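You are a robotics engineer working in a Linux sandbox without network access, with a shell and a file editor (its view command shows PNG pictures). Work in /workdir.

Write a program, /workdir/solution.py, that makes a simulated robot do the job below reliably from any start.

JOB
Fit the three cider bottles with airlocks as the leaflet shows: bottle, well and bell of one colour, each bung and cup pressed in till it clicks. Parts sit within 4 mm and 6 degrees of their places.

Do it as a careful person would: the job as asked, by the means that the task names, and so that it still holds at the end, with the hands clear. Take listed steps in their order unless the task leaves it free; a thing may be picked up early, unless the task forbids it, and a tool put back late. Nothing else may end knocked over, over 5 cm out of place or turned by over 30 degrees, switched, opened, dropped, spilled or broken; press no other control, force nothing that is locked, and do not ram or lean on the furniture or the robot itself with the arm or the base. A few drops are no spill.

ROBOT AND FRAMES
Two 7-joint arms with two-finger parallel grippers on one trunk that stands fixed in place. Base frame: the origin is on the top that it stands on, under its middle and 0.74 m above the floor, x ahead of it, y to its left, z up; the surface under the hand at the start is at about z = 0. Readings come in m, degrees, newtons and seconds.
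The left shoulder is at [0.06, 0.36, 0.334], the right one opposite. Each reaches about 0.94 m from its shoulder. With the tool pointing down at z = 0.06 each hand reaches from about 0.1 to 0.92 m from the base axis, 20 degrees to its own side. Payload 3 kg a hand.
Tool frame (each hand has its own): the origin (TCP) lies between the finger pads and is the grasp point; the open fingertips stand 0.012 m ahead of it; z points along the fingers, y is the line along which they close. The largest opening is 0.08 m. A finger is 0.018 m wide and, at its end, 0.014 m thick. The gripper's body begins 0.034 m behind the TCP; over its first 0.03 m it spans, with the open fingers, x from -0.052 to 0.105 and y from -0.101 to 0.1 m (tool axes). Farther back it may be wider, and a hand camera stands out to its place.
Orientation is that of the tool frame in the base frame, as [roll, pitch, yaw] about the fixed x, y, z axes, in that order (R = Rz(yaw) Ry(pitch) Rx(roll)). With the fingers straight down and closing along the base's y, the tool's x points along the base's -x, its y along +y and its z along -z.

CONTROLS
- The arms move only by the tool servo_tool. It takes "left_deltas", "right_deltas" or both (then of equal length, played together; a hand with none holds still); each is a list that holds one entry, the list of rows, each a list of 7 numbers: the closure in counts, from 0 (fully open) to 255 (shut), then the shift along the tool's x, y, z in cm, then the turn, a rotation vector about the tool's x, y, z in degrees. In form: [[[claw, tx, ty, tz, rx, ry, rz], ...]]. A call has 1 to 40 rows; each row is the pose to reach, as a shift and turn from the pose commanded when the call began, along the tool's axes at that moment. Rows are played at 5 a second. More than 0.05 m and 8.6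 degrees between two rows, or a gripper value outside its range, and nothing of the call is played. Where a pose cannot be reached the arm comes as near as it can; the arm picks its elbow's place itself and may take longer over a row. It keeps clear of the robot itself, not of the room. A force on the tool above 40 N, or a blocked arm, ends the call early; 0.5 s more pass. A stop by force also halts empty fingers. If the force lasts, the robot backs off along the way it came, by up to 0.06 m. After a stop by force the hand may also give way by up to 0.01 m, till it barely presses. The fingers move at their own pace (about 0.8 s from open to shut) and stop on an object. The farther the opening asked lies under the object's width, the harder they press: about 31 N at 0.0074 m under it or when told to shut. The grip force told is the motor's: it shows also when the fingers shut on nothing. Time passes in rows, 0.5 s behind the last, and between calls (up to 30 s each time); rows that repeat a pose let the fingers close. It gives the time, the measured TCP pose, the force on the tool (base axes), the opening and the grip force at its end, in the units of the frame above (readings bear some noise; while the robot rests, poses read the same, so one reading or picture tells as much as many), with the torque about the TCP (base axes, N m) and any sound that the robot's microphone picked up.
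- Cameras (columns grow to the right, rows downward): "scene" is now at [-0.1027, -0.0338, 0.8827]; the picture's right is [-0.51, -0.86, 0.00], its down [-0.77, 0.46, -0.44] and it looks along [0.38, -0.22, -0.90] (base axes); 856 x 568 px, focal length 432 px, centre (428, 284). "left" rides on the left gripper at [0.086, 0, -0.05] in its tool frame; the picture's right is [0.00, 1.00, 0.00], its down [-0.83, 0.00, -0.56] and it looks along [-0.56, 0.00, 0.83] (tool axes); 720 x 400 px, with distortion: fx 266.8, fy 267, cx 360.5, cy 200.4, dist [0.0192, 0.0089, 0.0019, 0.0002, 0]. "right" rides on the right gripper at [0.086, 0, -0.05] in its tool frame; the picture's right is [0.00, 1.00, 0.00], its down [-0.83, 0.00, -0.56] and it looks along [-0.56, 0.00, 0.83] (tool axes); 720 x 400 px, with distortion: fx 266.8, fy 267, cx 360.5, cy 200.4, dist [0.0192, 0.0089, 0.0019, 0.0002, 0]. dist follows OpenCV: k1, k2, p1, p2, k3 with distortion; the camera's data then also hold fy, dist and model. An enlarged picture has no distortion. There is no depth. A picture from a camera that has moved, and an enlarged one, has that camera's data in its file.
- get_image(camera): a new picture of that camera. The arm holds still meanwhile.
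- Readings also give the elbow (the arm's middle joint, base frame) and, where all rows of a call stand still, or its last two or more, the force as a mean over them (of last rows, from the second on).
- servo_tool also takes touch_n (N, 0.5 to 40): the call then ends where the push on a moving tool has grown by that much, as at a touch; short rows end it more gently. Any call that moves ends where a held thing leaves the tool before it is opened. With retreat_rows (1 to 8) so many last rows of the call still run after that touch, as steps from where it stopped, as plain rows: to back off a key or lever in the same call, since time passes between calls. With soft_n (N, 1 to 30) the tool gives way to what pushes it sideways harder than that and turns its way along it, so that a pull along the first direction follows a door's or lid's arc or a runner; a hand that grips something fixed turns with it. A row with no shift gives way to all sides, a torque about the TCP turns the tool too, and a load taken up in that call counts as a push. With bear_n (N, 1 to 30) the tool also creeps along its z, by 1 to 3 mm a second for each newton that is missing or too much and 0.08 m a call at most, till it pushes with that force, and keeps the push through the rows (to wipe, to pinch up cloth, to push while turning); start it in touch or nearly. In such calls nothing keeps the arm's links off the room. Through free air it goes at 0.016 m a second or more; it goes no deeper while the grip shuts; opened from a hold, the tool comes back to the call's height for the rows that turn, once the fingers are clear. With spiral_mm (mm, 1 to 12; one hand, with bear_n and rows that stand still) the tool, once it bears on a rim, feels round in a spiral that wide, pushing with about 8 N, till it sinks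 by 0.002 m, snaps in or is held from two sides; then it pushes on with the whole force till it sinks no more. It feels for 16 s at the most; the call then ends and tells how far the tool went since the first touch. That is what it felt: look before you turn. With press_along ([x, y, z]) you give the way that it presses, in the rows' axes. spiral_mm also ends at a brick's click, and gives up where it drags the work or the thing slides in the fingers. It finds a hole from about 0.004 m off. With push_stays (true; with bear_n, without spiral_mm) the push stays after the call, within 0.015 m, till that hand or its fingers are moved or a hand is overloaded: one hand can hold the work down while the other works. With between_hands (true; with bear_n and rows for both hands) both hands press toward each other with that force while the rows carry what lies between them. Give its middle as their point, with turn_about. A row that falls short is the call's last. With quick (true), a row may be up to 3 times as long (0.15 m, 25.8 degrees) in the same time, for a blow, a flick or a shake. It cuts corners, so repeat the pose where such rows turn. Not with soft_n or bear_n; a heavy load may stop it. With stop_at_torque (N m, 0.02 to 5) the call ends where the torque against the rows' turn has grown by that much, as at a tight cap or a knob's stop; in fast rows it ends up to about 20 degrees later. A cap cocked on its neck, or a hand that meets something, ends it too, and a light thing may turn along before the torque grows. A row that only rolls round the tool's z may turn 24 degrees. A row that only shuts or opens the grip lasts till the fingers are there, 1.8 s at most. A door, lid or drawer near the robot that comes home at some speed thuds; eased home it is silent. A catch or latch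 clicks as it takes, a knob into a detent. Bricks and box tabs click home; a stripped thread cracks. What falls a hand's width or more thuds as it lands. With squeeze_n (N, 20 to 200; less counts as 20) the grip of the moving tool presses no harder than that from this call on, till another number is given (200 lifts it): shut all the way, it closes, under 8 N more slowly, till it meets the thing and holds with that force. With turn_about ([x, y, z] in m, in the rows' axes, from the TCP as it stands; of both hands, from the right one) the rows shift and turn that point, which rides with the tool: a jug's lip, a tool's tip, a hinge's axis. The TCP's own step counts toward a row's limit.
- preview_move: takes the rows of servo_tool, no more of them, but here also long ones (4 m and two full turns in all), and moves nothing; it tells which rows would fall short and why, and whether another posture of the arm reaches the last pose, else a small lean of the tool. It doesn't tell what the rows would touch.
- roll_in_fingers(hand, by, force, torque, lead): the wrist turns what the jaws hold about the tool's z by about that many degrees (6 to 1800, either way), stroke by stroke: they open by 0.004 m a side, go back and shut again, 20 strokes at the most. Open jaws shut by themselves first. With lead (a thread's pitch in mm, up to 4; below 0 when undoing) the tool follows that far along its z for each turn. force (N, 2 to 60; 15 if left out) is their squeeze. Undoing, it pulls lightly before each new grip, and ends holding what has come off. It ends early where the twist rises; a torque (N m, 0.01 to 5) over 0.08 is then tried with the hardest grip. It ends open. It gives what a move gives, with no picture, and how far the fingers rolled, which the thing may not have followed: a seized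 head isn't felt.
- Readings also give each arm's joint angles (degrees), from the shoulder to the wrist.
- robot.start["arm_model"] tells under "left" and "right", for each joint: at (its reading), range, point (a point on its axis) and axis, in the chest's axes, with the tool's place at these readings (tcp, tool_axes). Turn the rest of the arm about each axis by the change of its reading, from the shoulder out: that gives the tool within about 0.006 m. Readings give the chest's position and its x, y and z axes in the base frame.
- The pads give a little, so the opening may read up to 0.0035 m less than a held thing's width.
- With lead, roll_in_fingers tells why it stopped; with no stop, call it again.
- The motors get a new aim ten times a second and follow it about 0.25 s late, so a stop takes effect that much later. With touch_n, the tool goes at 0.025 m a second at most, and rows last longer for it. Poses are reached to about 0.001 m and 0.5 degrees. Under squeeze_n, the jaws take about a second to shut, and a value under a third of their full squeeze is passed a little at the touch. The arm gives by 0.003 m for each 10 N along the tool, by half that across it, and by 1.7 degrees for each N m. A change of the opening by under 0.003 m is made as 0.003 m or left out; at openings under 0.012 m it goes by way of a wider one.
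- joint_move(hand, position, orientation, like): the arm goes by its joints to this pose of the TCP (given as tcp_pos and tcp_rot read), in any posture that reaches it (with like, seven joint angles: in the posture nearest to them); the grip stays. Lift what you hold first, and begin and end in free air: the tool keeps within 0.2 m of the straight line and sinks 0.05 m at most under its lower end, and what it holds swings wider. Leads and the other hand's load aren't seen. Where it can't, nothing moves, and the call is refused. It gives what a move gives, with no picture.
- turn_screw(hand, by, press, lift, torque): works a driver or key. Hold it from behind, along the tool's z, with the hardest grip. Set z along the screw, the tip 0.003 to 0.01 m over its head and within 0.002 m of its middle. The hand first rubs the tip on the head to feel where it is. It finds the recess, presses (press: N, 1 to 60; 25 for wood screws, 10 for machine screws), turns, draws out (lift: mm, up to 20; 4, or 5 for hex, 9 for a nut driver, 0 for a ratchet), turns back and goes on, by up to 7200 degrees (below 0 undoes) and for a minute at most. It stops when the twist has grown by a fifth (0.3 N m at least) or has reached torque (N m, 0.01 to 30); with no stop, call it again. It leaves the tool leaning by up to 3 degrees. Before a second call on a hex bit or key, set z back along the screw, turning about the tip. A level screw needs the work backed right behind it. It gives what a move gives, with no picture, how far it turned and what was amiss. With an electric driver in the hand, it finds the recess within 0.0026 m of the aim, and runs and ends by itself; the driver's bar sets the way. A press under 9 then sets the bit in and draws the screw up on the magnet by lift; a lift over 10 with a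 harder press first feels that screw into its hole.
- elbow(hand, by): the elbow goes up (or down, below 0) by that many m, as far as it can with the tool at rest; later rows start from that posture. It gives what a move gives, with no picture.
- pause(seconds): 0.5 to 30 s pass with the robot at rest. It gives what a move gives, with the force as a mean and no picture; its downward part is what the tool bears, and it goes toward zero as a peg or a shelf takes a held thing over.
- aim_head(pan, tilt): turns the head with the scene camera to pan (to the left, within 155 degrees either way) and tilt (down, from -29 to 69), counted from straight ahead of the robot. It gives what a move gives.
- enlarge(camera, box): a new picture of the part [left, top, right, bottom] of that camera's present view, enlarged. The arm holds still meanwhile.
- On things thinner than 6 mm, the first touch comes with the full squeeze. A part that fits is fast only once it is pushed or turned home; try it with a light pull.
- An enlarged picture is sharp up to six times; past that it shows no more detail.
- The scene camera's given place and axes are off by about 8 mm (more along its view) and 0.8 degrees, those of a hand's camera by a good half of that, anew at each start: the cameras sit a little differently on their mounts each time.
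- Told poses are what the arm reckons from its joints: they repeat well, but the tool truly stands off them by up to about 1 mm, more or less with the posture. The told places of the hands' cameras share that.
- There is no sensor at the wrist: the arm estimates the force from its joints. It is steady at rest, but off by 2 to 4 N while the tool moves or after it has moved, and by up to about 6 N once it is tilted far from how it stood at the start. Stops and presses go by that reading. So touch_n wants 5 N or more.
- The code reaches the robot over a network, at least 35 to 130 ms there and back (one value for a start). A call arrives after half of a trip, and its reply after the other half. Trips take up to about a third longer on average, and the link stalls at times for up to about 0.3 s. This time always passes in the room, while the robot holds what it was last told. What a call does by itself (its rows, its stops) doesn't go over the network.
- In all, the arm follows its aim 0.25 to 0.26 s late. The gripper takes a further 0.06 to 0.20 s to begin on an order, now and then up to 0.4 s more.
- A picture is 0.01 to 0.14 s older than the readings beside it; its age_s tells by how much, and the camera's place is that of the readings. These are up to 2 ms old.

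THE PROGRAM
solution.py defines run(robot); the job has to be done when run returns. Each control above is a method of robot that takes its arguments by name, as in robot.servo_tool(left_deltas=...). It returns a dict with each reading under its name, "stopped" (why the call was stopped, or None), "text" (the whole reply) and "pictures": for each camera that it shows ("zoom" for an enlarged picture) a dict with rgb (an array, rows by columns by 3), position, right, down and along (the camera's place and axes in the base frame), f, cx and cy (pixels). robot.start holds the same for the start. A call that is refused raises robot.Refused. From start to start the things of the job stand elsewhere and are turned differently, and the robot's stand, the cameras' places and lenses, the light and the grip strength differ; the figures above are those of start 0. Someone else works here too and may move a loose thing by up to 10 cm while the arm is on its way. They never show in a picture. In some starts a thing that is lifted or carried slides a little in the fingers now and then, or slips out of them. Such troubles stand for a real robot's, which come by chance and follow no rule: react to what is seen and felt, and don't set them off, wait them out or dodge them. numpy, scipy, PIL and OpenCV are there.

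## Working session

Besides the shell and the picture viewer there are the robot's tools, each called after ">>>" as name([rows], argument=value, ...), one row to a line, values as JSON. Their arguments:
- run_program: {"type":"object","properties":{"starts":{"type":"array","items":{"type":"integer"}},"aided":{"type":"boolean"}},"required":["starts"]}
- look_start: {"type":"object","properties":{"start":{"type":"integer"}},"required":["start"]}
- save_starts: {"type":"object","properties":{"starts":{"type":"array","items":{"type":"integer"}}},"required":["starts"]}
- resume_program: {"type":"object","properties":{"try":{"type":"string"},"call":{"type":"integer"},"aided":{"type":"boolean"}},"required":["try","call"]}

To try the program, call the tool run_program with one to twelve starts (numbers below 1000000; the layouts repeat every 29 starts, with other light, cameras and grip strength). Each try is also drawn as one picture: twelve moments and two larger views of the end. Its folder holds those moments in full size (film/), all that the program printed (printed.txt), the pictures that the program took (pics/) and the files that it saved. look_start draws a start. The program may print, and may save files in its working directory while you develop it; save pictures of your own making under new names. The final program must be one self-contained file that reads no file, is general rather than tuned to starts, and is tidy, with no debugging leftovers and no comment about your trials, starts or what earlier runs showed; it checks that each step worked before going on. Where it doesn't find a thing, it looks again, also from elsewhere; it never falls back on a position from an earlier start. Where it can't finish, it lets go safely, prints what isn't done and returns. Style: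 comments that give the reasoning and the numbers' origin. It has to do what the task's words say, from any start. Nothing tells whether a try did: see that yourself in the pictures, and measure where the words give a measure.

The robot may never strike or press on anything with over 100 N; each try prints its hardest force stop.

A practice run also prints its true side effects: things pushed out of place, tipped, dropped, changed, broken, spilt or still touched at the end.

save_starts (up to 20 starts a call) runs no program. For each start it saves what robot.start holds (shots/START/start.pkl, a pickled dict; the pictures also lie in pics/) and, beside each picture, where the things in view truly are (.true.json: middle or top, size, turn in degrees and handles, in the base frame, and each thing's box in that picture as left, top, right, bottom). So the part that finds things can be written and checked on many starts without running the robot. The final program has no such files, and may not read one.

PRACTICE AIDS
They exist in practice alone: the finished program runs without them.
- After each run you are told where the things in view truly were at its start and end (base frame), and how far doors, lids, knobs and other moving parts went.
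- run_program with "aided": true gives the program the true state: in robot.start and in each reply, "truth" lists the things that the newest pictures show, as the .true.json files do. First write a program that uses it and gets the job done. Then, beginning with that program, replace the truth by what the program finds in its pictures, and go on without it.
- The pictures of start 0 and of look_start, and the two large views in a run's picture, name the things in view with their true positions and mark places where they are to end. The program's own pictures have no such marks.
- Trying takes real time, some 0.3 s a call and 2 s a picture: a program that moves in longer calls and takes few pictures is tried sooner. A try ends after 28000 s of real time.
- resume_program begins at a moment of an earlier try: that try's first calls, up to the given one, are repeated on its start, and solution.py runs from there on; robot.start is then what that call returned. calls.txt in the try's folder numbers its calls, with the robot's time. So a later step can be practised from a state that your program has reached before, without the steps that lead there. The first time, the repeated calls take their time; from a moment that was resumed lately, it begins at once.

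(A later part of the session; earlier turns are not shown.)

>>> run_program(starts=[290,291,294,295,297,298,299,300])

```text
start 290: the program ran to its end; ended at 798 s after 709 calls; force stops 0; side effects: none; picture: runs/026_start290/film.png
truly, at the start (base frame, m): green cider bottle middle [0.29, -0.042, 0.084], turned -158.0 degrees; green airlock bell middle [0.275, -0.404, 0.044], turned 117.0 degrees; yellow cider bottle middle [0.063, -0.18, 0.084], turned 156.0 degrees; red cider bottle middle [0.094, -0.081, 0.084], turned -149.0 degrees; red airlock bell middle [0.203, -0.292, 0.028], turned 54.0 degrees; airlock cup middle [0.468, -0.294, 0.019], turned -16.0 degrees; rubber bung middle [0.305, -0.586, 0.031], turned 18.0 degrees; airlock cup middle [0.53, -0.773, 0.019], turned 153.0 degrees; rubber bung middle [0.304, -0.679, 0.031], turned -117.0 degrees; airlock cup middle [0.378, -0.509, 0.034], turned 73.0 degrees; leaflet middle [0.58, -0.378, 0.133], turned -90.0 degrees; airlock board middle [0.344, -0.587, 0.016], turned -90.0 degrees
truly, at the end (base frame, m): green cider bottle middle [0.269, -0.15, 0.1], turned -178.0 degrees; green airlock bell middle [0.268, -0.151, 0.255], turned 152.0 degrees; yellow cider bottle middle [0.27, -0.25, 0.1], turned 126.0 degrees; yellow airlock bell middle [0.269, -0.25, 0.255], turned 135.0 degrees; red cider bottle middle [0.27, -0.349, 0.1], turned -169.0 degrees; red airlock bell middle [0.269, -0.35, 0.255], turned -37.0 degrees; rubber bung middle [0.269, -0.15, 0.185], turned 158.0 degrees; airlock cup middle [0.27, -0.349, 0.225], turned -111.0 degrees; rubber bung middle [0.27, -0.349, 0.185], turned -97.0 degrees; airlock cup middle [0.27, -0.25, 0.225],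 turned 142.0 degrees; rubber bung middle [0.27, -0.25, 0.185], turned -83.0 degrees; airlock cup middle [0.269, -0.15, 0.225], turned -3.0 degrees
Trying anew: the left arm cannot move straight on.
Trying anew: the bung is no longer where it was.
All three bottles are fitted with their airlocks.

start 291: the program ran to its end; ended at 544 s after 396 calls; force stops 0; side effects: none; picture: runs/026_start291/film.png
truly, at the start (base frame, m): green cider bottle middle [0.253, 0.358, 0.084], turned -2.0 degrees; green airlock bell middle [0.403, -0.113, 0.028], turned 174.0 degrees; yellow cider bottle middle [0.401, 0.441, 0.084], turned -63.0 degrees; yellow airlock bell middle [0.265, -0.06, 0.044], turned 130.0 degrees; red cider bottle middle [0.138, 0.183, 0.084], turned 158.0 degrees; red airlock bell middle [0.177, -0.172, 0.028], turned 123.0 degrees; rubber bung middle [0.38, -0.429, 0.016], turned 34.0 degrees; airlock cup middle [0.407, 0.157, 0.019], turned -153.0 degrees; rubber bung middle [0.34, 0.01, 0.016], turned -51.0 degrees; airlock cup middle [0.145, -0.087, 0.019], turned 111.0 degrees; rubber bung middle [0.174, -0.336, 0.016], turned -19.0 degrees; airlock cup middle [0.163, -0.267, 0.019], turned -106.0 degrees; leaflet middle [0.602, 0.102, 0.133], turned -101.0 degrees
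truly, at the end (base frame, m): green cider bottle middle [0.27, 0.15, 0.1], turned 27.0 degrees; green airlock bell middle [0.403, -0.113, 0.028], turned 174.0 degrees; yellow cider bottle middle [0.269, 0.049, 0.1], turned -133.0 degrees; red cider bottle middle [0.269, -0.05, 0.1], turned 163.0 degrees; red airlock bell middle [0.177, -0.172, 0.028], turned 123.0 degrees; rubber bung middle [0.27, 0.149, 0.185], turned -158.0 degrees; airlock cup middle [0.407, 0.157, 0.019], turned -153.0 degrees; rubber bung middle [0.269, 0.05, 0.185], turned -44.0 degrees; airlock cup middle [0.482, -0.5, 0.019], turned -71.0 degrees; rubber bung middle [0.174, -0.336, 0.016], turned -19.0 degrees; airlock cup middle [0.404, 0.282, 0.019], turned -150.0 degrees
Trying anew: the bung lies otherwise than planned for.
Trying anew: no way is found to take a bung.
Trying anew: no way is found to take a bung.
Trying anew: no way is found to take a bung.
Trying anew: no way is found to take a bung.
Trying anew: no way is found to take a bung.
Trying anew: no way is found to take a bung.
Trying anew: no way is found to take a bung.
Trying anew: no way is found to take a bung.
Trying anew: no way is found to take a bung.
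Trying anew: no way is found to take a bung.
Trying anew: no way is found to take a bung.
Trying anew: no way is found to take a bung.
Trying anew: no way is found to take a bung.
Trying anew: no way is found to take a bung.
Trying anew: no way is found to take a bung.
Trying anew: no way is found to take a bung.
Trying anew: no way is found to take a bung.
Trying anew: no way is found to take a bung.
Trying anew: no way is found to take a bung.
Trying anew: no way is found to take a bung.
Trying anew: no way is found to take a bung.
Trying anew: no way is found to take a bung.
Trying anew: no way is found to take a bung.
Trying anew: no way is found to take a bung.
Trying anew: no way is found to take a bung.
Not done: bung at the red well, cup at the green well, cup at the yellow well, cup at the red well, bell at the green well, bell at the yellow well, bell at the red well.

start 294: the program ran to its end; ended at 1577 s after 1386 calls; force stops 0; side effects: none; picture: runs/026_start294/film.png
truly, at the start (base frame, m): green cider bottle middle [0.033, 0.182, 0.084], turned -14.0 degrees; green airlock bell middle [0.414, -0.24, 0.028], turned 0.0 degrees; yellow cider bottle middle [0.414, 0.043, 0.084], turned -113.0 degrees; yellow airlock bell middle [0.433, -0.084, 0.028], turned 21.0 degrees; red cider bottle middle [0.445, 0.209, 0.084], turned -63.0 degrees; red airlock bell middle [0.371, -0.571, 0.028], turned 36.0 degrees; rubber bung middle [0.348, -0.135, 0.013], turned -34.0 degrees; airlock cup middle [0.5, -0.55, 0.019], turned -158.0 degrees; rubber bung middle [0.221, -0.34, 0.027], turned -77.0 degrees; airlock cup middle [0.179, -0.249, 0.019], turned -119.0 degrees; rubber bung middle [0.195, -0.338, 0.014], turned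 148.0 degrees; airlock cup middle [0.297, -0.298, 0.019], turned -94.0 degrees; leaflet middle [0.609, -0.07, 0.133], turned -83.0 degrees; airlock board middle [0.344, -0.441, 0.016], turned -92.0 degrees
truly, at the end (base frame, m): green cider bottle middle [0.033, 0.182, 0.084], turned -14.0 degrees; green airlock bell middle [0.414, -0.24, 0.028], turned 0.0 degrees; yellow cider bottle middle [0.504, 0.024, 0.065], turned -103.0 degrees; yellow airlock bell middle [0.433, -0.084, 0.028], turned 21.0 degrees; red cider bottle middle [0.269, -0.201, 0.1], turned -117.0 degrees; red airlock bell middle [0.371, -0.571, 0.028], turned 36.0 degrees; rubber bung middle [0.348, -0.135, 0.013], turned -34.0 degrees; airlock cup middle [0.5, -0.55, 0.019], turned -158.0 degrees; rubber bung middle [0.412, 0.391, 0.014], turned 90.0 degrees; airlock cup middle [0.259, 0.181, 0.019], turned -110.0 degrees; rubber bung middle [0.268, -0.632, 0.014], turned 86.0 degrees; airlock cup middle [0.291, 0.31, 0.019], turned -50.0 degrees
Trying anew: the cup has slipped from the fingers.
Trying anew: the bung is no longer where it was.
Trying anew: the bung lies otherwise than planned for.
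Trying anew: the yellow bottle has slipped from the fingers.
Trying anew: the yellow bottle is no longer where it was.
Trying anew: the yellow bottle is no longer where it was.
Trying anew: the yellow bottle is no longer where it was.
Trying anew: the yellow bottle is no longer where it was.
Trying anew: the yellow bottle is no longer where it was.
Trying anew: the yellow bottle is no longer where it was.
Trying anew: the yellow bottle is no longer where it was.
Trying anew: the yellow bottle is no longer where it was.
Trying anew: the yellow bottle is no longer where it was.
Trying anew: the yellow bottle is no longer where it was.
Trying anew: the yellow bottle is no longer where it was.
Trying anew: the green bottle lies otherwise than planned for.
Trying anew: the green bottle lies otherwise than planned for.
Trying anew: the green bottle lies otherwise than planned for.
Trying anew: the green bottle lies otherwise than planned for.
Trying anew: the green bottle lies otherwise than planned for.
Trying anew: the green bottle lies otherwise than planned for.
Trying anew: the right arm cannot move straight on.
Trying anew: the green bottle lies otherwise than planned for.
Trying anew: the right arm cannot move straight on.
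Trying anew: the green bottle lies otherwise than planned for.
Trying anew: the green bottle lies otherwise than planned for.
Not done: bottle at the green well, bottle at the yellow well, bung at the green well, bung at the yellow well, bung at the red well, cup at the green well, cup at the yellow well, cup at the red well, bell at the green well, bell at the yellow well, bell at the red well.

start 295: the program ran to its end; ended at 725 s after 619 calls; force stops 0; side effects: none; picture: runs/026_start295/film.png
truly, at the start (base frame, m): green cider bottle middle [0.165, 0.045, 0.084], turned 23.0 degrees; green airlock bell middle [0.432, -0.464, 0.028], turned 89.0 degrees; yellow cider bottle middle [0.409, 0.005, 0.084], turned 179.0 degrees; yellow airlock bell middle [0.294, -0.513, 0.043], turned -7.0 degrees; red cider bottle middle [0.429, 0.134, 0.084], turned 31.0 degrees; red airlock bell middle [0.466, -0.668, 0.043], turned -38.0 degrees; rubber bung middle [0.35, -0.365, 0.013], turned 71.0 degrees; rubber bung middle [0.257, -0.245, 0.032], turned 41.0 degrees; airlock cup middle [0.461, -0.54, 0.034], turned 63.0 degrees; rubber bung middle [0.43, -0.366, 0.016], turned 166.0 degrees; leaflet middle [0.62, -0.197, 0.133], turned -80.0 degrees; airlock board middle [0.357, -0.605, 0.016], turned -84.0 degrees
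truly, at the end (base frame, m): green cider bottle middle [0.271, -0.151, 0.1], turned -1.0 degrees; green airlock bell middle [0.271, -0.152, 0.255], turned 149.0 degrees; yellow cider bottle middle [0.269, -0.251, 0.1], turned 130.0 degrees; yellow airlock bell middle [0.267, -0.25, 0.255], turned 69.0 degrees; red cider bottle middle [0.271, -0.351, 0.1], turned -59.0 degrees; red airlock bell middle [0.27, -0.352, 0.255], turned -53.0 degrees; rubber bung middle [0.271, -0.351, 0.185], turned -97.0 degrees; airlock cup middle [0.269, -0.25, 0.225], turned -45.0 degrees; rubber bung middle [0.269, -0.251, 0.185], turned 8.0 degrees; airlock cup middle [0.271, -0.151, 0.225], turned 124.0 degrees; rubber bung middle [0.271, -0.151, 0.185], turned -158.0 degrees; airlock cup middle [0.271, -0.351, 0.225], turned 0.0 degrees
Trying anew: the fingers did not close on the bung as they should.
All three bottles are fitted with their airlocks.

start 297: the program ran to its end; ended at 841 s after 740 calls; force stops 0; side effects: none; picture: runs/026_start297/film.png
truly, at the start (base frame, m): green cider bottle middle [0.437, 0.311, 0.084], turned -153.0 degrees; green airlock bell middle [0.169, -0.269, 0.028], turned -3.0 degrees; yellow cider bottle middle [0.393, 0.197, 0.084], turned 144.0 degrees; yellow airlock bell middle [0.294, -0.048, 0.044], turned 177.0 degrees; red cider bottle middle [0.223, 0.308, 0.084], turned -14.0 degrees; rubber bung middle [0.365, -0.49, 0.016], turned 179.0 degrees; airlock cup middle [0.492, -0.371, 0.019], turned 38.0 degrees; rubber bung middle [0.188, -0.202, 0.016], turned -2.0 degrees; airlock cup middle [0.397, 0.016, 0.019], turned -94.0 degrees; rubber bung middle [0.429, -0.168, 0.016], turned -60.0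 degrees; airlock cup middle [0.272, -0.227, 0.034], turned 169.0 degrees; leaflet middle [0.603, -0.055, 0.133], turned -95.0 degrees; airlock board middle [0.32, -0.315, 0.016], turned -90.0 degrees
truly, at the end (base frame, m): green cider bottle middle [0.27, 0.1, 0.1], turned -148.0 degrees; green airlock bell middle [0.269, 0.101, 0.255], turned -6.0 degrees; yellow cider bottle middle [0.269, -0.001, 0.1], turned 96.0 degrees; yellow airlock bell middle [0.27, -0.001, 0.255], turned 53.0 degrees; red cider bottle middle [0.271, -0.1, 0.1], turned 1.0 degrees; red airlock bell middle [0.273, -0.1, 0.255], turned -51.0 degrees; rubber bung middle [0.27, 0.1, 0.185], turned -67.0 degrees; airlock cup middle [0.271, -0.1, 0.225], turned -52.0 degrees; rubber bung middle [0.271, -0.1, 0.185], turned -33.0 degrees; airlock cup middle [0.27, 0.1, 0.225], turned 18.0 degrees; rubber bung middle [0.269, -0.001, 0.185], turned -37.0 degrees; airlock cup middle [0.269, -0.001, 0.225], turned 153.0 degrees
Trying anew: the yellow bell has slipped from the fingers.
Trying anew: the red bottle lies otherwise than planned for.
Trying anew: the red bottle lies otherwise than planned for.
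Trying anew: the red bottle lies otherwise than planned for.
Trying anew: the red bottle lies otherwise than planned for.
Trying anew: the red bottle lies otherwise than planned for.
Trying anew: the red bottle lies otherwise than planned for.
All three bottles are fitted with their airlocks.

start 298: the program ran to its end; ended at 1195 s after 934 calls; force stops 0; side effects: none; picture: runs/026_start298/film.png
truly, at the start (base frame, m): green cider bottle middle [0.222, 0.256, 0.084], turned 172.0 degrees; green airlock bell middle [0.382, -0.469, 0.043], turned 37.0 degrees; yellow cider bottle middle [0.13, 0.055, 0.084], turned 98.0 degrees; yellow airlock bell middle [0.254, -0.283, 0.028], turned 117.0 degrees; red cider bottle middle [0.121, -0.115, 0.084], turned -108.0 degrees; rubber bung middle [0.414, -0.107, 0.016], turned -54.0 degrees; airlock cup middle [0.178, -0.27, 0.019], turned -110.0 degrees; rubber bung middle [0.331, -0.569, 0.016], turned -85.0 degrees; airlock cup middle [0.258, -0.462, 0.034], turned -116.0 degrees; rubber bung middle [0.377, -0.255, 0.016], turned 170.0 degrees; airlock cup middle [0.382, -0.174, 0.019], turned 22.0 degrees; leaflet middle [0.571, -0.063, 0.133], turned -87.0 degrees; airlock board middle [0.32, -0.415, 0.016], turned -90.0 degrees
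truly, at the end (base frame, m): green cider bottle middle [0.27, 0.0, 0.1], turned -117.0 degrees; green airlock bell middle [0.269, 0.0, 0.255], turned 112.0 degrees; yellow cider bottle middle [0.27, -0.099, 0.1], turned 97.0 degrees; yellow airlock bell middle [0.27, -0.1, 0.255], turned 88.0 degrees; red cider bottle middle [0.269, -0.2, 0.1], turned -142.0 degrees; red airlock bell middle [0.27, -0.199, 0.255], turned 14.0 degrees; rubber bung middle [0.27, -0.099, 0.185], turned 27.0 degrees; airlock cup middle [0.27, 0.0, 0.225], turned 43.0 degrees; rubber bung middle [0.27, 0.0, 0.185], turned 98.0 degrees; airlock cup middle [0.27, -0.099, 0.225], turned -74.0 degrees; rubber bung middle [0.269, -0.2, 0.185], turned -96.0 degrees; airlock cup middle [0.269, -0.2, 0.225], turned -3.0 degrees
Trying anew: the fingers did not close on the cup as they should.
Trying anew: the cup lies otherwise than planned for.
Trying anew: the green bottle lies otherwise than planned for.
Trying anew: the green bottle lies otherwise than planned for.
Trying anew: the red bell does not find its hole.
Trying anew: the red bell does not find its hole.
All three bottles are fitted with their airlocks.

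start 299: the program ran to its end; ended at 1283 s after 1123 calls; force stops 1, the hardest at 40 N; side effects: none; picture: runs/026_start299/film.png
truly, at the start (base frame, m): green cider bottle middle [0.347, 0.322, 0.084], turned 44.0 degrees; green airlock bell middle [0.141, -0.209, 0.028], turned -153.0 degrees; yellow cider bottle middle [0.441, 0.496, 0.084], turned -178.0 degrees; yellow airlock bell middle [0.256, -0.276, 0.028], turned 152.0 degrees; red cider bottle middle [0.257, 0.583, 0.084], turned -138.0 degrees; red airlock bell middle [0.431, -0.194, 0.028], turned -41.0 degrees; rubber bung middle [0.268, 0.068, 0.032], turned -32.0 degrees; airlock cup middle [0.24, -0.042, 0.034], turned -31.0 degrees; rubber bung middle [0.368, -0.235, 0.016], turned -173.0 degrees; airlock cup middle [0.408, 0.176, 0.019], turned 92.0 degrees; rubber bung middle [0.348, 0.051, 0.016], turned -178.0 degrees; airlock cup middle [0.177, -0.136, 0.034], turned 134.0 degrees; leaflet middle [0.538, 0.175, 0.133], turned -96.0 degrees
truly, at the end (base frame, m): green cider bottle middle [0.221, 0.3, 0.1], turned 74.0 degrees; green airlock bell middle [0.141, -0.209, 0.028], turned -153.0 degrees; yellow cider bottle middle [0.22, 0.198, 0.1], turned 157.0 degrees; yellow airlock bell middle [0.256, -0.276, 0.028], turned 152.0 degrees; red cider bottle middle [0.221, 0.1, 0.1], turned -159.0 degrees; red airlock bell middle [0.431, -0.194, 0.028], turned -41.0 degrees; rubber bung middle [0.22, 0.3, 0.186], turned 8.0 degrees; airlock cup middle [0.24, -0.042, 0.034], turned -31.0 degrees; rubber bung middle [0.22, 0.198, 0.185], turned 112.0 degrees; airlock cup middle [0.408, 0.176, 0.019], turned 92.0 degrees; rubber bung middle [0.221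, 0.1, 0.186], turned -173.0 degrees; airlock cup middle [0.177, -0.136, 0.034], turned 134.0 degrees
Trying anew: no way is found for the right arm.
Trying anew: the bung had to be left where it was.
Trying anew: no way is found for the right arm.
Trying anew: the bung does not sit on its seat.
Trying anew: a bung is not to be found.
Trying anew: a bung is not to be found.
Trying anew: a bung is not to be found.
Trying anew: a bung is not to be found.
Trying anew: a bung is not to be found.
Trying anew: a bung is not to be found.
Trying anew: no way is found to take a bung.
Trying anew: no way is found to take a bung.
Trying anew: no way is found to take a bung.
Trying anew: no way is found to take a bung.
Trying anew: no way is found to take a bung.
Trying anew: no way is found to take a bung.
Trying anew: no way is found to take a bung.
Trying anew: no way is found to take a bung.
Trying anew: no way is found to take a bung.
Trying anew: no way is found to take a bung.
Trying anew: no way is found to take a bung.
Trying anew: no way is found to take a bung.
Trying anew: no way is found to take a bung.
Trying anew: no way is found to take a bung.
Trying anew: no way is found to take a bung.
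Trying anew: no way is found to take a bung.
Not done: bung at the green well, cup at the green well, cup at the yellow well, cup at the red well, bell at the green well, bell at the yellow well, bell at the red well.

start 300: the program ran to its end; ended at 1035 s after 838 calls; force stops 0; side effects: none; picture: runs/026_start300/film.png
truly, at the start (base frame, m): green cider bottle middle [0.381, 0.341, 0.084], turned -40.0 degrees; green airlock bell middle [0.363, -0.371, 0.043], turned -173.0 degrees; yellow cider bottle middle [0.418, 0.235, 0.084], turned 94.0 degrees; yellow airlock bell middle [0.25, -0.149, 0.044], turned 79.0 degrees; red cider bottle middle [0.146, 0.201, 0.084], turned 95.0 degrees; red airlock bell middle [0.46, -0.156, 0.018], turned 79.0 degrees; rubber bung middle [0.141, -0.263, 0.016], turned 158.0 degrees; airlock cup middle [0.46, -0.413, 0.019], turned -90.0 degrees; rubber bung middle [0.363, -0.085, 0.016], turned -46.0 degrees; airlock cup middle [0.466, -0.341, 0.019], turned -156.0 degrees; rubber bung middle [0.169, -0.055, 0.016], turned -116.0 degrees; leaflet middle [0.616, 0.068, 0.133], turned -94.0 degrees; airlock board middle [0.307, -0.326, 0.016], turned -89.0 degrees
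truly, at the end (base frame, m): green cider bottle middle [0.271, 0.1, 0.1], turned -66.0 degrees; green airlock bell middle [0.271, 0.099, 0.255], turned -113.0 degrees; yellow cider bottle middle [0.269, -0.001, 0.1], turned 74.0 degrees; yellow airlock bell middle [0.27, 0.0, 0.255], turned -21.0 degrees; red cider bottle middle [0.269, -0.1, 0.1], turned 124.0 degrees; red airlock bell middle [0.271, -0.101, 0.255], turned -105.0 degrees; rubber bung middle [0.269, -0.001, 0.185], turned -112.0 degrees; airlock cup middle [0.271, 0.1, 0.225], turned 2.0 degrees; rubber bung middle [0.271, 0.1, 0.185], turned -64.0 degrees; airlock cup middle [0.269, 0.0, 0.225], turned -15.0 degrees; rubber bung middle [0.269, -0.1, 0.185], turned 152.0 degrees; airlock cup middle [0.269, -0.1, 0.225], turned 167.0 degrees
Trying anew: the cup is no longer where it was.
Trying anew: the left hand was held up: stopped in row 3 (left hand): the arm was blocked; the commanded pose is now the measured one.
Trying anew: the red bell had to be left where it was.
Trying anew: the red bell is no longer where it was.
All three bottles are fitted with their airlocks.
```

```bash
cd /workdir; grep -E "MOVE|TROUBLE|survey" runs/026_start291/dev.txt | cut -c1-260 | uniq | head -30; echo; grep -E "MOVE|TROUBLE|survey" runs/026_start294/dev.txt | cut -c1-200 | head -40
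```

```text
[65] t=66 survey [('green bottle', [0.252, 0.358, 0.084], 0), ('yellow bottle', [0.401, 0.441, 0.084], 0), ('red bottle', [0.139, 0.184, 0.083], 0), ('green bell', [0.403, -0.113, 0.028], 0), ('yellow bell', [0.265, -0.06, 0.044], 0), ('red bell', [0.177, -0.1
[65] MOVE yellow bell at [ 0.265 -0.06   0.044] tilt 0 -> [0.251 0.551 0.057] left cost 1.2 slant 30 h 54.0 cpu 39
[109] MOVE cup at [ 0.144 -0.087  0.019] tilt 90 -> [ 0.467 -0.49   0.022] right cost 3.5 slant 105 h 52.0 cpu 50
[147] MOVE cup at [ 0.163 -0.267  0.019] tilt 90 -> [0.411 0.261 0.022] left cost 4.3 slant -60 h 59.0 cpu 58
[194] MOVE yellow bottle at [0.401 0.441 0.084] tilt 0 -> yellow left cost 0.7 slant 0 h 156.0 cpu 89
[224] MOVE green bottle at [0.252 0.358 0.084] tilt 0 -> green left cost 0.9 slant 45 h 156.0 cpu 92
[255] MOVE red bottle at [0.139 0.184 0.083] tilt 0 -> red right cost 0.9 slant -15 h 156.0 cpu 94
[299] MOVE bung at [ 0.38  -0.429  0.016] tilt 0 -> green right cost 0.6 slant 15 h 26.5 cpu 98
[339] MOVE bung at [0.34  0.01  0.016] tilt 0 -> yellow right cost 1.8 slant -30 h 30.0 cpu 101
[382] MOVE bung at [ 0.174 -0.336  0.016] tilt 0 -> [0.306 0.355 0.045] right cost 11.3 slant 60 h 43.0 cpu 109
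TROUBLE the bung lies otherwise than planned for None
TROUBLE no way is found to take a bung None

[63] t=60 survey [('green bottle', [0.033, 0.182, 0.083], 0), ('yellow bottle', [0.413, 0.042, 0.084], 0), ('red bottle', [0.445, 0.208, 0.084], 0), ('green bell', [0.414, -0.24, 0.028], 0), ('yellow 
[63] MOVE cup at [ 0.179 -0.249  0.019] tilt 90 -> [0.268 0.177 0.027] left cost 5.3 slant 75 h 46.3 cpu 43
[109] MOVE cup at [ 0.297 -0.298  0.019] tilt 90 -> [0.284 0.274 0.027] right cost 6.4 slant -75 h 74.3 cpu 56
TROUBLE the cup has slipped from the fingers [ 0.2967 -0.2979  0.0775]
[138] MOVE cup at [ 0.283 -0.282  0.021] tilt 62 -> [0.302 0.32  0.021] left cost 3.3 slant -45 h 52.0 cpu 66
[187] MOVE bung at [ 0.198 -0.333  0.015] tilt 79 -> [0.419 0.387 0.026] left cost 7.8 slant -97 h 22.9 cpu 75
TROUBLE joint_move is refused for the left arm: it found no way there; nothing moved None
TROUBLE joint_move is refused for the left arm: it found no way there; nothing moved None
TROUBLE joint_move is refused for the left arm: it found no way there; nothing moved None
TROUBLE the bung is no longer where it was [ 0.1977 -0.3329  0.0148]
[230] MOVE bung at [ 0.221 -0.341  0.027] tilt 32 -> [0.424 0.39  0.023] left cost 2.9 slant -60 h 29.0 cpu 97
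[278] MOVE bung at [ 0.199 -0.338  0.014] tilt 80 -> [0.179 0.134 0.024] left cost 5.9 slant -105 h 21.2 cpu 106
TROUBLE the bung lies otherwise than planned for None
[291] MOVE bung at [ 0.197 -0.337  0.015] tilt 90 -> [ 0.274 -0.63   0.032] right cost 7.5 slant 135 h 1.5 cpu 115
[331] MOVE yellow bottle at [0.413 0.042 0.084] tilt 0 -> yellow left cost 0.6 slant 0 h 156.0 cpu 121
TROUBLE the yellow bottle has slipped from the fingers [0.4144 0.0454 0.1588]
[359] MOVE red bottle at [0.445 0.208 0.084] tilt 0 -> red left cost 0.4 slant 0 h 156.0 cpu 122
[391] MOVE yellow bottle at [ 0.286 -0.091  0.084] tilt 0 -> yellow left cost 0.3 slant 0 h 156.0 cpu 125
TROUBLE the yellow bottle is no longer where it was [ 0.2858 -0.0913  0.084 ]
[490] MOVE yellow bottle at [ 0.263 -0.097  0.084] tilt 0 -> yellow left cost 0.6 slant 0 h 156.0 cpu 136
TROUBLE the yellow bottle is no longer where it was [ 0.2632 -0.0973  0.084 ]
[515] MOVE yellow bottle at [ 0.28  -0.1    0.084] tilt 0 -> yellow left cost 0.3 slant 0 h 156.0 cpu 137
TROUBLE the yellow bottle is no longer where it was [ 0.2802 -0.1003  0.0839]
[572] MOVE yellow bottle at [ 0.265 -0.119  0.084] tilt 0 -> yellow left cost 0.6 slant 0 h 156.0 cpu 143
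TROUBLE the yellow bottle is no longer where it was [ 0.265  -0.1193  0.084 ]
[595] MOVE yellow bottle at [ 0.269 -0.09   0.084] tilt 0 -> yellow left cost 0.3 slant 0 h 156.0 cpu 144
TROUBLE the yellow bottle is no longer where it was [ 0.2685 -0.0903  0.0839]
[688] MOVE yellow bottle at [0.495 0.024 0.084] tilt 0 -> yellow left cost 0.6 slant 0 h 156.0 cpu 153
TROUBLE the yellow bottle is no longer where it was [0.4947 0.0242 0.084 ]
[793] MOVE yellow bottle at [ 0.275 -0.091  0.084] tilt 0 -> yellow left cost 0.7 slant 0 h 156.0 cpu 161
TROUBLE the yellow bottle is no longer where it was [ 0.2747 -0.091   0.084 ]
[829] MOVE yellow bottle at [ 0.265 -0.109  0.084] tilt 0 -> yellow left cost 0.7 slant 0 h 156.0 cpu 162
TROUBLE the yellow bottle is no longer where it was [ 0.2649 -0.1093  0.0839]
[932] MOVE yellow bottle at [ 0.291 -0.097  0.084] tilt 0 -> yellow left cost 0.6 slant 0 h 156.0 cpu 171
TROUBLE the yellow bottle is no longer where it was [ 0.2908 -0.097   0.084 ]
[968] MOVE yellow bottle at [0.516 0.023 0.084] tilt 0 -> yellow left cost 0.4 slant 0 h 156.0 cpu 173
TROUBLE the yellow bottle is no longer where it was [0.5159 0.0227 0.084 ]
[1068] MOVE yellow bottle at [ 0.266 -0.082  0.084] tilt 0 -> yellow left cost 0.6 slant 0 h 156.0 cpu 182
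TROUBLE the yellow bottle is no longer where it was [ 0.2661 -0.0817  0.084 ]
[1219] MOVE green bottle at [0.033 0.182 0.083] tilt 0 -> green right cost 1.6 slant -30 h 156.0 cpu 195
```

View /workdir/runs/026_start294/film.png

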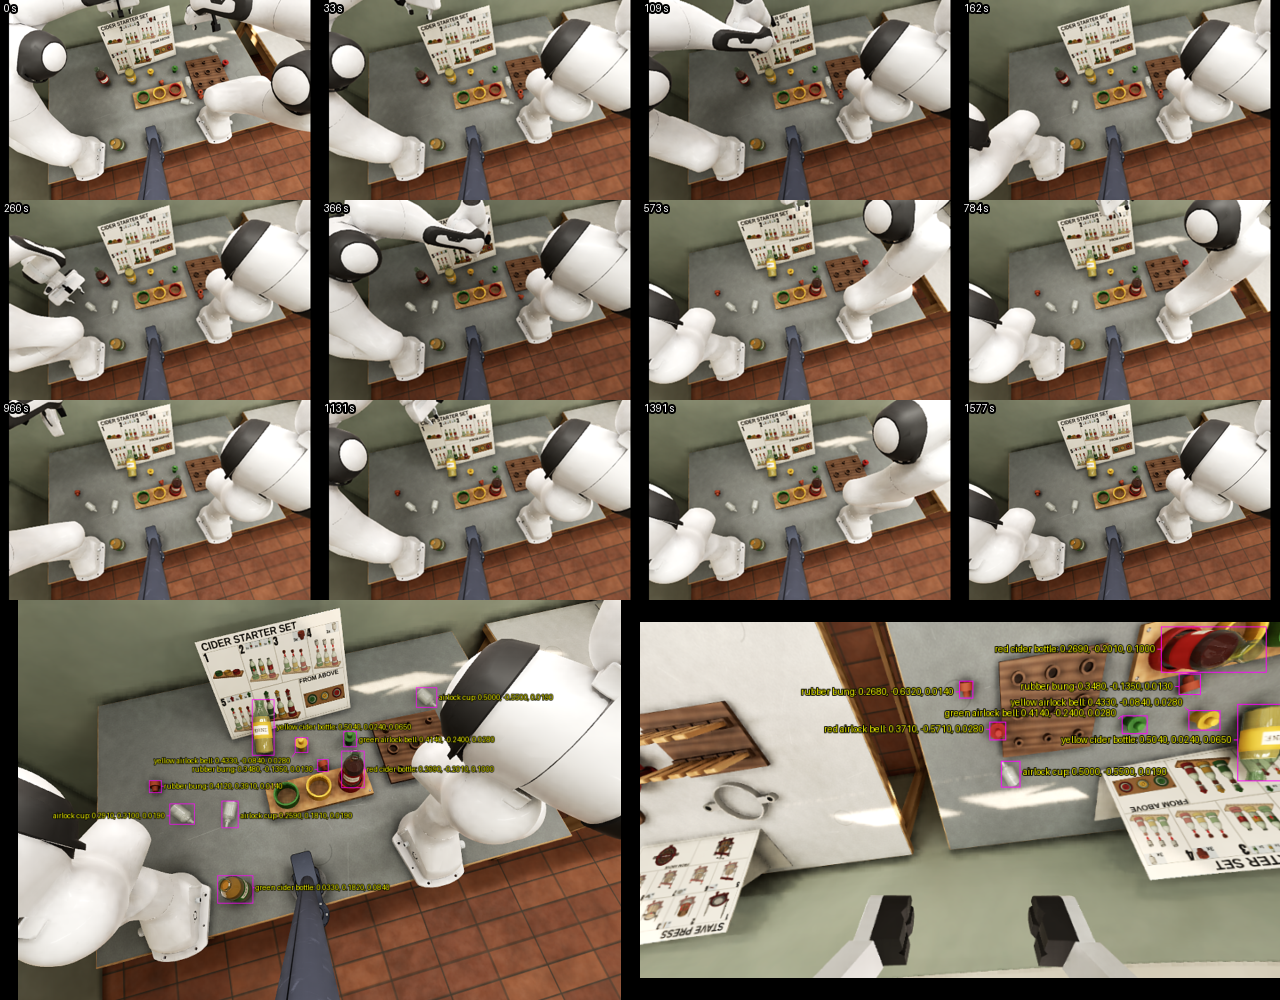

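```bash
cd /workdir && awk '/^\[331\] MOVE/,/^\[359\]/' runs/026_start294/dev.txt | cut -c1-220; echo ...; awk '/^\[1219\] MOVE/,0' runs/026_start294/dev.txt | cut -c1-200 | head -40; echo; awk '/^\[382\] MOVE/,0' runs/026_start291/dev.txt | cut -c1-200 | head -8
```

```text
[331] MOVE yellow bottle at [0.413 0.042 0.084] tilt 0 -> yellow left cost 0.6 slant 0 h 156.0 cpu 121
[345] t=481 relocate yellow bottle  sup 0.71
[348] t=483 relocate yellow bottle  sup 0.73
[348] t=483 relocate yellow bottle  sup 0.71
[351] t=485 relocate yellow bottle  sup 0.70
[351] t=485 relocate yellow bottle  sup 0.72
[353] servo_tool ['stopped in row 6 (left hand): the held thing left the tool']
TROUBLE the yellow bottle has slipped from the fingers [0.4144 0.0454 0.1588]
[359] MOVE red bottle at [0.445 0.208 0.084] tilt 0 -> red left cost 0.4 slant 0 h 156.0 cpu 122
...
[1219] MOVE green bottle at [0.033 0.182 0.083] tilt 0 -> green right cost 1.6 slant -30 h 156.0 cpu 195
[1239] t=1402 relocate green bottle  sup 0.65
TROUBLE the green bottle lies otherwise than planned for None
[1240] MOVE green bottle at [0.033 0.18  0.084] tilt 0 -> green right cost 1.4 slant 45 h 156.0 cpu 196
[1252] t=1418 relocate green bottle  sup 0.72
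TROUBLE the green bottle lies otherwise than planned for None
[1253] MOVE green bottle at [0.033 0.181 0.084] tilt 0 -> green right cost 1.6 slant 30 h 156.0 cpu 197
[1268] t=1438 relocate green bottle  sup 0.73
TROUBLE the green bottle lies otherwise than planned for None
[1269] MOVE green bottle at [0.033 0.182 0.084] tilt 0 -> green left cost 2.0 slant 60 h 156.0 cpu 200
[1294] t=1470 relocate green bottle  sup 0.71
TROUBLE the green bottle lies otherwise than planned for None
[1295] MOVE green bottle at [0.034 0.182 0.084] tilt 0 -> green left cost 1.9 slant -60 h 156.0 cpu 202
[1304] t=1482 relocate green bottle  sup 0.65
TROUBLE the green bottle lies otherwise than planned for None
[1305] MOVE green bottle at [0.037 0.177 0.083] tilt 0 -> green right cost 2.0 slant -60 h 156.0 cpu 203
[1325] t=1508 relocate green bottle  sup 0.66
TROUBLE the green bottle lies otherwise than planned for None
[1326] MOVE green bottle at [0.036 0.179 0.084] tilt 0 -> green right cost 1.9 slant -30 h 156.0 cpu 203
[1332] REFUSED joint_move it found no way there; nothing moved
TROUBLE joint_move is refused for the right arm: it found no way there; nothing moved None
[1334] REFUSED joint_move it found no way there; nothing moved
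TROUBLE joint_move is refused for the right arm: it found no way there; nothing moved None
[1335] REFUSED joint_move it found no way there; nothing moved
TROUBLE joint_move is refused for the right arm: it found no way there; nothing moved None
[1336] preview_move ['right hand would fall short: row 2 (row 2: the arm would meet the other arm; short by 0.012 m and 0.0 degrees; no clear posture reaches the last pose from here; it does with the 
TROUBLE the right arm cannot move straight on None
[1336] MOVE green bottle at [0.036 0.179 0.084] tilt 0 -> green right cost 2.1 slant 75 h 156.0 cpu 204
[1343] t=1525 relocate green bottle  sup 0.73
TROUBLE the green bottle lies otherwise than planned for None
[1344] MOVE green bottle at [0.034 0.181 0.084] tilt 0 -> green right cost 2.2 slant -60 h 156.0 cpu 206
[1346] REFUSED joint_move it found no way there; nothing moved
TROUBLE joint_move is refused for the right arm: it found no way there; nothing moved None
[1348] REFUSED joint_move it found no way there; nothing moved
TROUBLE joint_move is refused for the right arm: it found no way there; nothing moved None
[1350] REFUSED joint_move it found no way there; nothing moved
TROUBLE joint_move is refused for the right arm: it found no way there; nothing moved None
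[1351] preview_move ['right hand would fall short: row 1, 2 (row 1: the arm would meet the other arm; short by 0.008 m and 3.0 degrees; no clear posture reaches the last pose from here; it does with t
TROUBLE the right arm cannot move straight on None
[1351] MOVE green bottle at [0.034 0.181 0.084] tilt 0 -> green right cost 2.4 slant 75 h 156.0 cpu 207

[382] MOVE bung at [ 0.174 -0.336  0.016] tilt 0 -> [0.306 0.355 0.045] right cost 11.3 slant 60 h 43.0 cpu 109
[389] t=504 relocate bung  sup 0.81
TROUBLE the bung lies otherwise than planned for None
TROUBLE no way is found to take a bung None
TROUBLE no way is found to take a bung None
TROUBLE no way is found to take a bung None
TROUBLE no way is found to take a bung None
TROUBLE no way is found to take a bung None
```

```bash
cd /workdir && for s in 290 295 297 298 299 300; do echo "== $s"; grep -E "MOVE|TROUBLE" runs/026_start$s/dev.txt | cut -c1-150 | uniq | grep -B1 TROUBLE | grep -v '^--' | head -30; done
```

```text
== 290
[234] MOVE yellow bottle at [ 0.065 -0.177  0.083] tilt 0 -> yellow left cost 0.8 slant -15 h 156.0 cpu 64
TROUBLE joint_move is refused for the left arm: it found no way there; nothing moved None
TROUBLE the left arm cannot move straight on None
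[304] MOVE bung at [ 0.305 -0.585  0.031] tilt 0 -> green right cost 0.8 slant 15 h 26.5 cpu 70
TROUBLE the bung is no longer where it was [ 0.3045 -0.586   0.031 ]
== 295
[53] MOVE bung at [ 0.257 -0.246  0.032] tilt 0 -> [0.29  0.259 0.047] left cost 8.3 slant -30 h 43.9 cpu 43
TROUBLE the fingers did not close on the bung as they should None
== 297
[92] MOVE yellow bell at [ 0.293 -0.049  0.044] tilt 0 -> [0.322 0.47  0.057] left cost 1.1 slant 30 h 54.0 cpu 42
TROUBLE the yellow bell has slipped from the fingers [0.3225 0.4695 0.0417]
[232] MOVE red bottle at [0.223 0.306 0.084] tilt 0 -> red right cost 1.4 slant -30 h 156.0 cpu 65
TROUBLE the red bottle lies otherwise than planned for None
[254] MOVE red bottle at [0.222 0.304 0.084] tilt 0 -> red right cost 1.2 slant -30 h 156.0 cpu 66
TROUBLE the red bottle lies otherwise than planned for None
[261] MOVE red bottle at [0.224 0.305 0.084] tilt 0 -> red right cost 1.4 slant 45 h 156.0 cpu 66
TROUBLE the red bottle lies otherwise than planned for None
[271] MOVE red bottle at [0.223 0.307 0.084] tilt 0 -> red right cost 1.5 slant -30 h 156.0 cpu 67
TROUBLE the red bottle lies otherwise than planned for None
[281] MOVE red bottle at [0.224 0.306 0.084] tilt 0 -> red right cost 1.6 slant 30 h 156.0 cpu 68
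TROUBLE the red bottle lies otherwise than planned for None
[290] MOVE red bottle at [0.224 0.307 0.084] tilt 0 -> red right cost 1.7 slant 45 h 156.0 cpu 69
TROUBLE the red bottle lies otherwise than planned for None
== 298
[174] MOVE cup at [ 0.257 -0.462  0.034] tilt 90 -> [ 0.469 -0.599  0.026] right cost 3.6 slant 120 h 9.5 cpu 71
TROUBLE the fingers did not close on the cup as they should None
[197] MOVE cup at [ 0.258 -0.462  0.034] tilt 90 -> [ 0.193 -0.619  0.026] right cost 4.3 slant 120 h 9.5 cpu 79
TROUBLE the cup lies otherwise than planned for None
[257] MOVE green bottle at [0.222 0.256 0.084] tilt 0 -> green right cost 0.8 slant -15 h 156.0 cpu 99
TROUBLE the green bottle lies otherwise than planned for None
[308] MOVE green bottle at [0.221 0.256 0.084] tilt 0 -> green right cost 1.2 slant -15 h 156.0 cpu 103
TROUBLE the green bottle lies otherwise than planned for None
[631] MOVE red bell at [ 0.176 -0.475  0.028] tilt 0 -> red right cost 1.1 slant 75 h 51.5 cpu 131
TROUBLE the red bell does not find its hole None
TROUBLE no way is found for the right arm None
TROUBLE the red bell meets something before it is down None
[760] MOVE red bell at [0.351 0.248 0.018] tilt 77 -> red right cost 2.0 slant 90 h 51.5 cpu 139
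TROUBLE the red bell does not find its hole None
TROUBLE no way is found for the right arm None
TROUBLE the red bell meets something before it is down None
== 299
[140] MOVE green bottle at [0.346 0.322 0.084] tilt 0 -> green right cost 1.3 slant -30 h 156.0 cpu 51
TROUBLE no way is found for the right arm None
[307] MOVE bung at [0.268 0.068 0.032] tilt 0 -> green right cost 1.9 slant -30 h 26.5 cpu 65
TROUBLE no way is found for the right arm None
TROUBLE the bung had to be left where it was [0.2712 0.0704 0.0338]
[336] MOVE bung at [0.27  0.07  0.032] tilt 0 -> green right cost 3.5 slant -30 h 26.5 cpu 69
TROUBLE no way is found for the right arm None
[363] MOVE bung at [0.269 0.072 0.032] tilt 0 -> green right cost 4.6 slant 60 h 32.5 cpu 72
TROUBLE the bung does not sit on its seat [0.2225 0.3061 0.1907]
TROUBLE a bung is not to be found None
TROUBLE no way is found to take a bung None
== 300
[142] MOVE cup at [ 0.192 -0.467  0.019] tilt 91 -> [ 0.408 -0.552  0.021] right cost 4.0 slant -38 h 54.0 cpu 62
TROUBLE the cup is no longer where it was [ 0.192  -0.4672  0.0187]
[634] MOVE red bell at [ 0.461 -0.156  0.018] tilt 77 -> red left cost 1.6 slant 75 h 51.5 cpu 159
TROUBLE the left hand was held up: stopped in row 3 (left hand): the arm was blocked; the commanded pose is now the measured one None
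[645] MOVE red bell at [ 0.46  -0.156  0.018] tilt 77 -> red right cost 1.7 slant 90 h 51.5 cpu 160
TROUBLE the right hand was held up: None None
TROUBLE no way is found for the right arm None
TROUBLE the red bell had to be left where it was [ 0.2684 -0.1002  0.2838]
[712] MOVE red bell at [0.156 0.213 0.044] tilt 28 -> red right cost 2.6 slant 30 h 54.0 cpu 164
TROUBLE the red bell is no longer where it was [0.156  0.213  0.0439]
TROUBLE joint_move is refused for the right arm: it found no way there; nothing moved None
```

```bash
cd /workdir && cat tmp/replay.py; cat tmp/mont.py; cat tmp/t33.py | head -30
```

```text
"""replay a run's log against a module (default: the run's own solution.py)"""
import sys, importlib.util, os
sys.path.insert(0, '/workdir/tmp')
import rec, numpy as np
class End(BaseException): pass
class Rep:
    class Refused(Exception): pass
    def __init__(s, L, stop=None): s.L = L; s.n = 0; s.start = L[0][2]; s.stop = stop or len(L); s.seen = None
    def __getattr__(s, name):
        def f(**k):
            s.n += 1
            if s.n >= min(s.stop, len(s.L)): raise End(f'end at {s.n}')
            nm, kk, r = s.L[s.n]
            if nm != name: raise End(f'diverged at {s.n}: {name} vs {nm}')
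            if isinstance(r, str): raise s.Refused(r)
            if r.get('truth'): s.seen = r['truth']
            return r
        return f
def module(path):
    sp = importlib.util.spec_from_file_location('sol', path); m = importlib.util.module_from_spec(sp); sp.loader.exec_module(m); return m
def full(run): return run if '/' in run else [os.path.join('/workdir/runs', d) for d in sorted(os.listdir('/workdir/runs')) if d.startswith(run)][0]
import cv2,numpy as np,sys,os
def mont(ims,cols=2,w=720,h=400,out='/workdir/tmp/m.jpg',labels=None):
    if os.path.exists(out): os.remove(out)
    T=[]
    for k,im in enumerate(ims):
        s=min(w/im.shape[1],h/im.shape[0]); r=cv2.resize(im,(int(im.shape[1]*s),int(im.shape[0]*s)),interpolation=cv2.INTER_AREA if s<1 else cv2.INTER_CUBIC)
        t=np.zeros((h,w,3),np.uint8); t[:r.shape[0],:r.shape[1]]=r[:h,:w]
        if labels: cv2.putText(t,str(labels[k]),(4,16),0,0.5,(0,0,0),3); cv2.putText(t,str(labels[k]),(4,16),0,0.5,(0,255,255),1)
        T.append(t)
    while len(T)%cols: T.append(np.zeros((h,w,3),np.uint8))
    cv2.imwrite(out,np.vstack([np.hstack(T[i:i+cols]) for i in range(0,len(T),cols)]),[1,90])
if __name__=='__main__':
    cols,w,h=map(int,sys.argv[1:4]); f=sys.argv[4:]
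    mont([cv2.imread(x) for x in f],cols,w,h,labels=[os.path.basename(x)[:-4] for x in f])
from t32 import *
def skew(h): return round(np.degrees(np.arcsin(np.clip(h.T[1,2],-1,1))))
def blockers(t,part,n=5):
    j=J(t); sc=j.scopes(t)[0].without(part); res=[]
    for hold in ALL_HOLDS[part.kind]:
        T=spun(part.T,5)@np.linalg.inv(hold.T); hb=hand_balls(min(hold.width+.007,.08))
        P=carried(T,hb[:,:3]); ok=np.flatnonzero((P[...,2]-hb[:,3]).min(1)>-.003)
        if not len(ok): continue
        g=sc.hand_gap(T[ok],hb,2); k=ok[g.argmax()]; res.append((g.max(),hold,T[k],hb))
    res.sort(key=lambda r:-r[0])
    for g,hold,T,hb in res[:n]:
        P=apply(T,hb[:,:3]); ds=[((o.distance(P)-hb[:,3]-o.berth),getattr(o,'kind','balls')) for o in (POST,*GUARDS,sc.other,*sc.obstacles)]+[(2*(P[:,2]-hb[:,3]),'table')]
        ds=sorted((round(d.min()*1000,1),k,int(d.argmin())) for d,k in ds)[:3]
        st=[len(stances(s.without(part),hold,T[None],np.zeros(1),np.zeros(1),.08)) for s in j.scopes(t)]
        print('  gap %.1f slant %d h %d skew %d'%(g*1000,slant(hold),height(hold),skew(hold)),[(float(a),b,c) for a,b,c in ds],st)
if __name__=='__main__':
  for n,kind,at_ in ((117,'bung',(.176,-.336)),(120,'bung',(.196,-.339)),(124,'cup',(.179,-.27))):
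    t=table(n); part=min([p for p in t.loose if p.kind==kind],key=lambda p:np.linalg.norm(p.centre[:2]-at_))
    print(n,'rack',t.rack.centre,'board',t.fixed[2].centre,part.centre,part.axis)
    blockers(t.without([p for p in t.loose if p is not part]),part)
```

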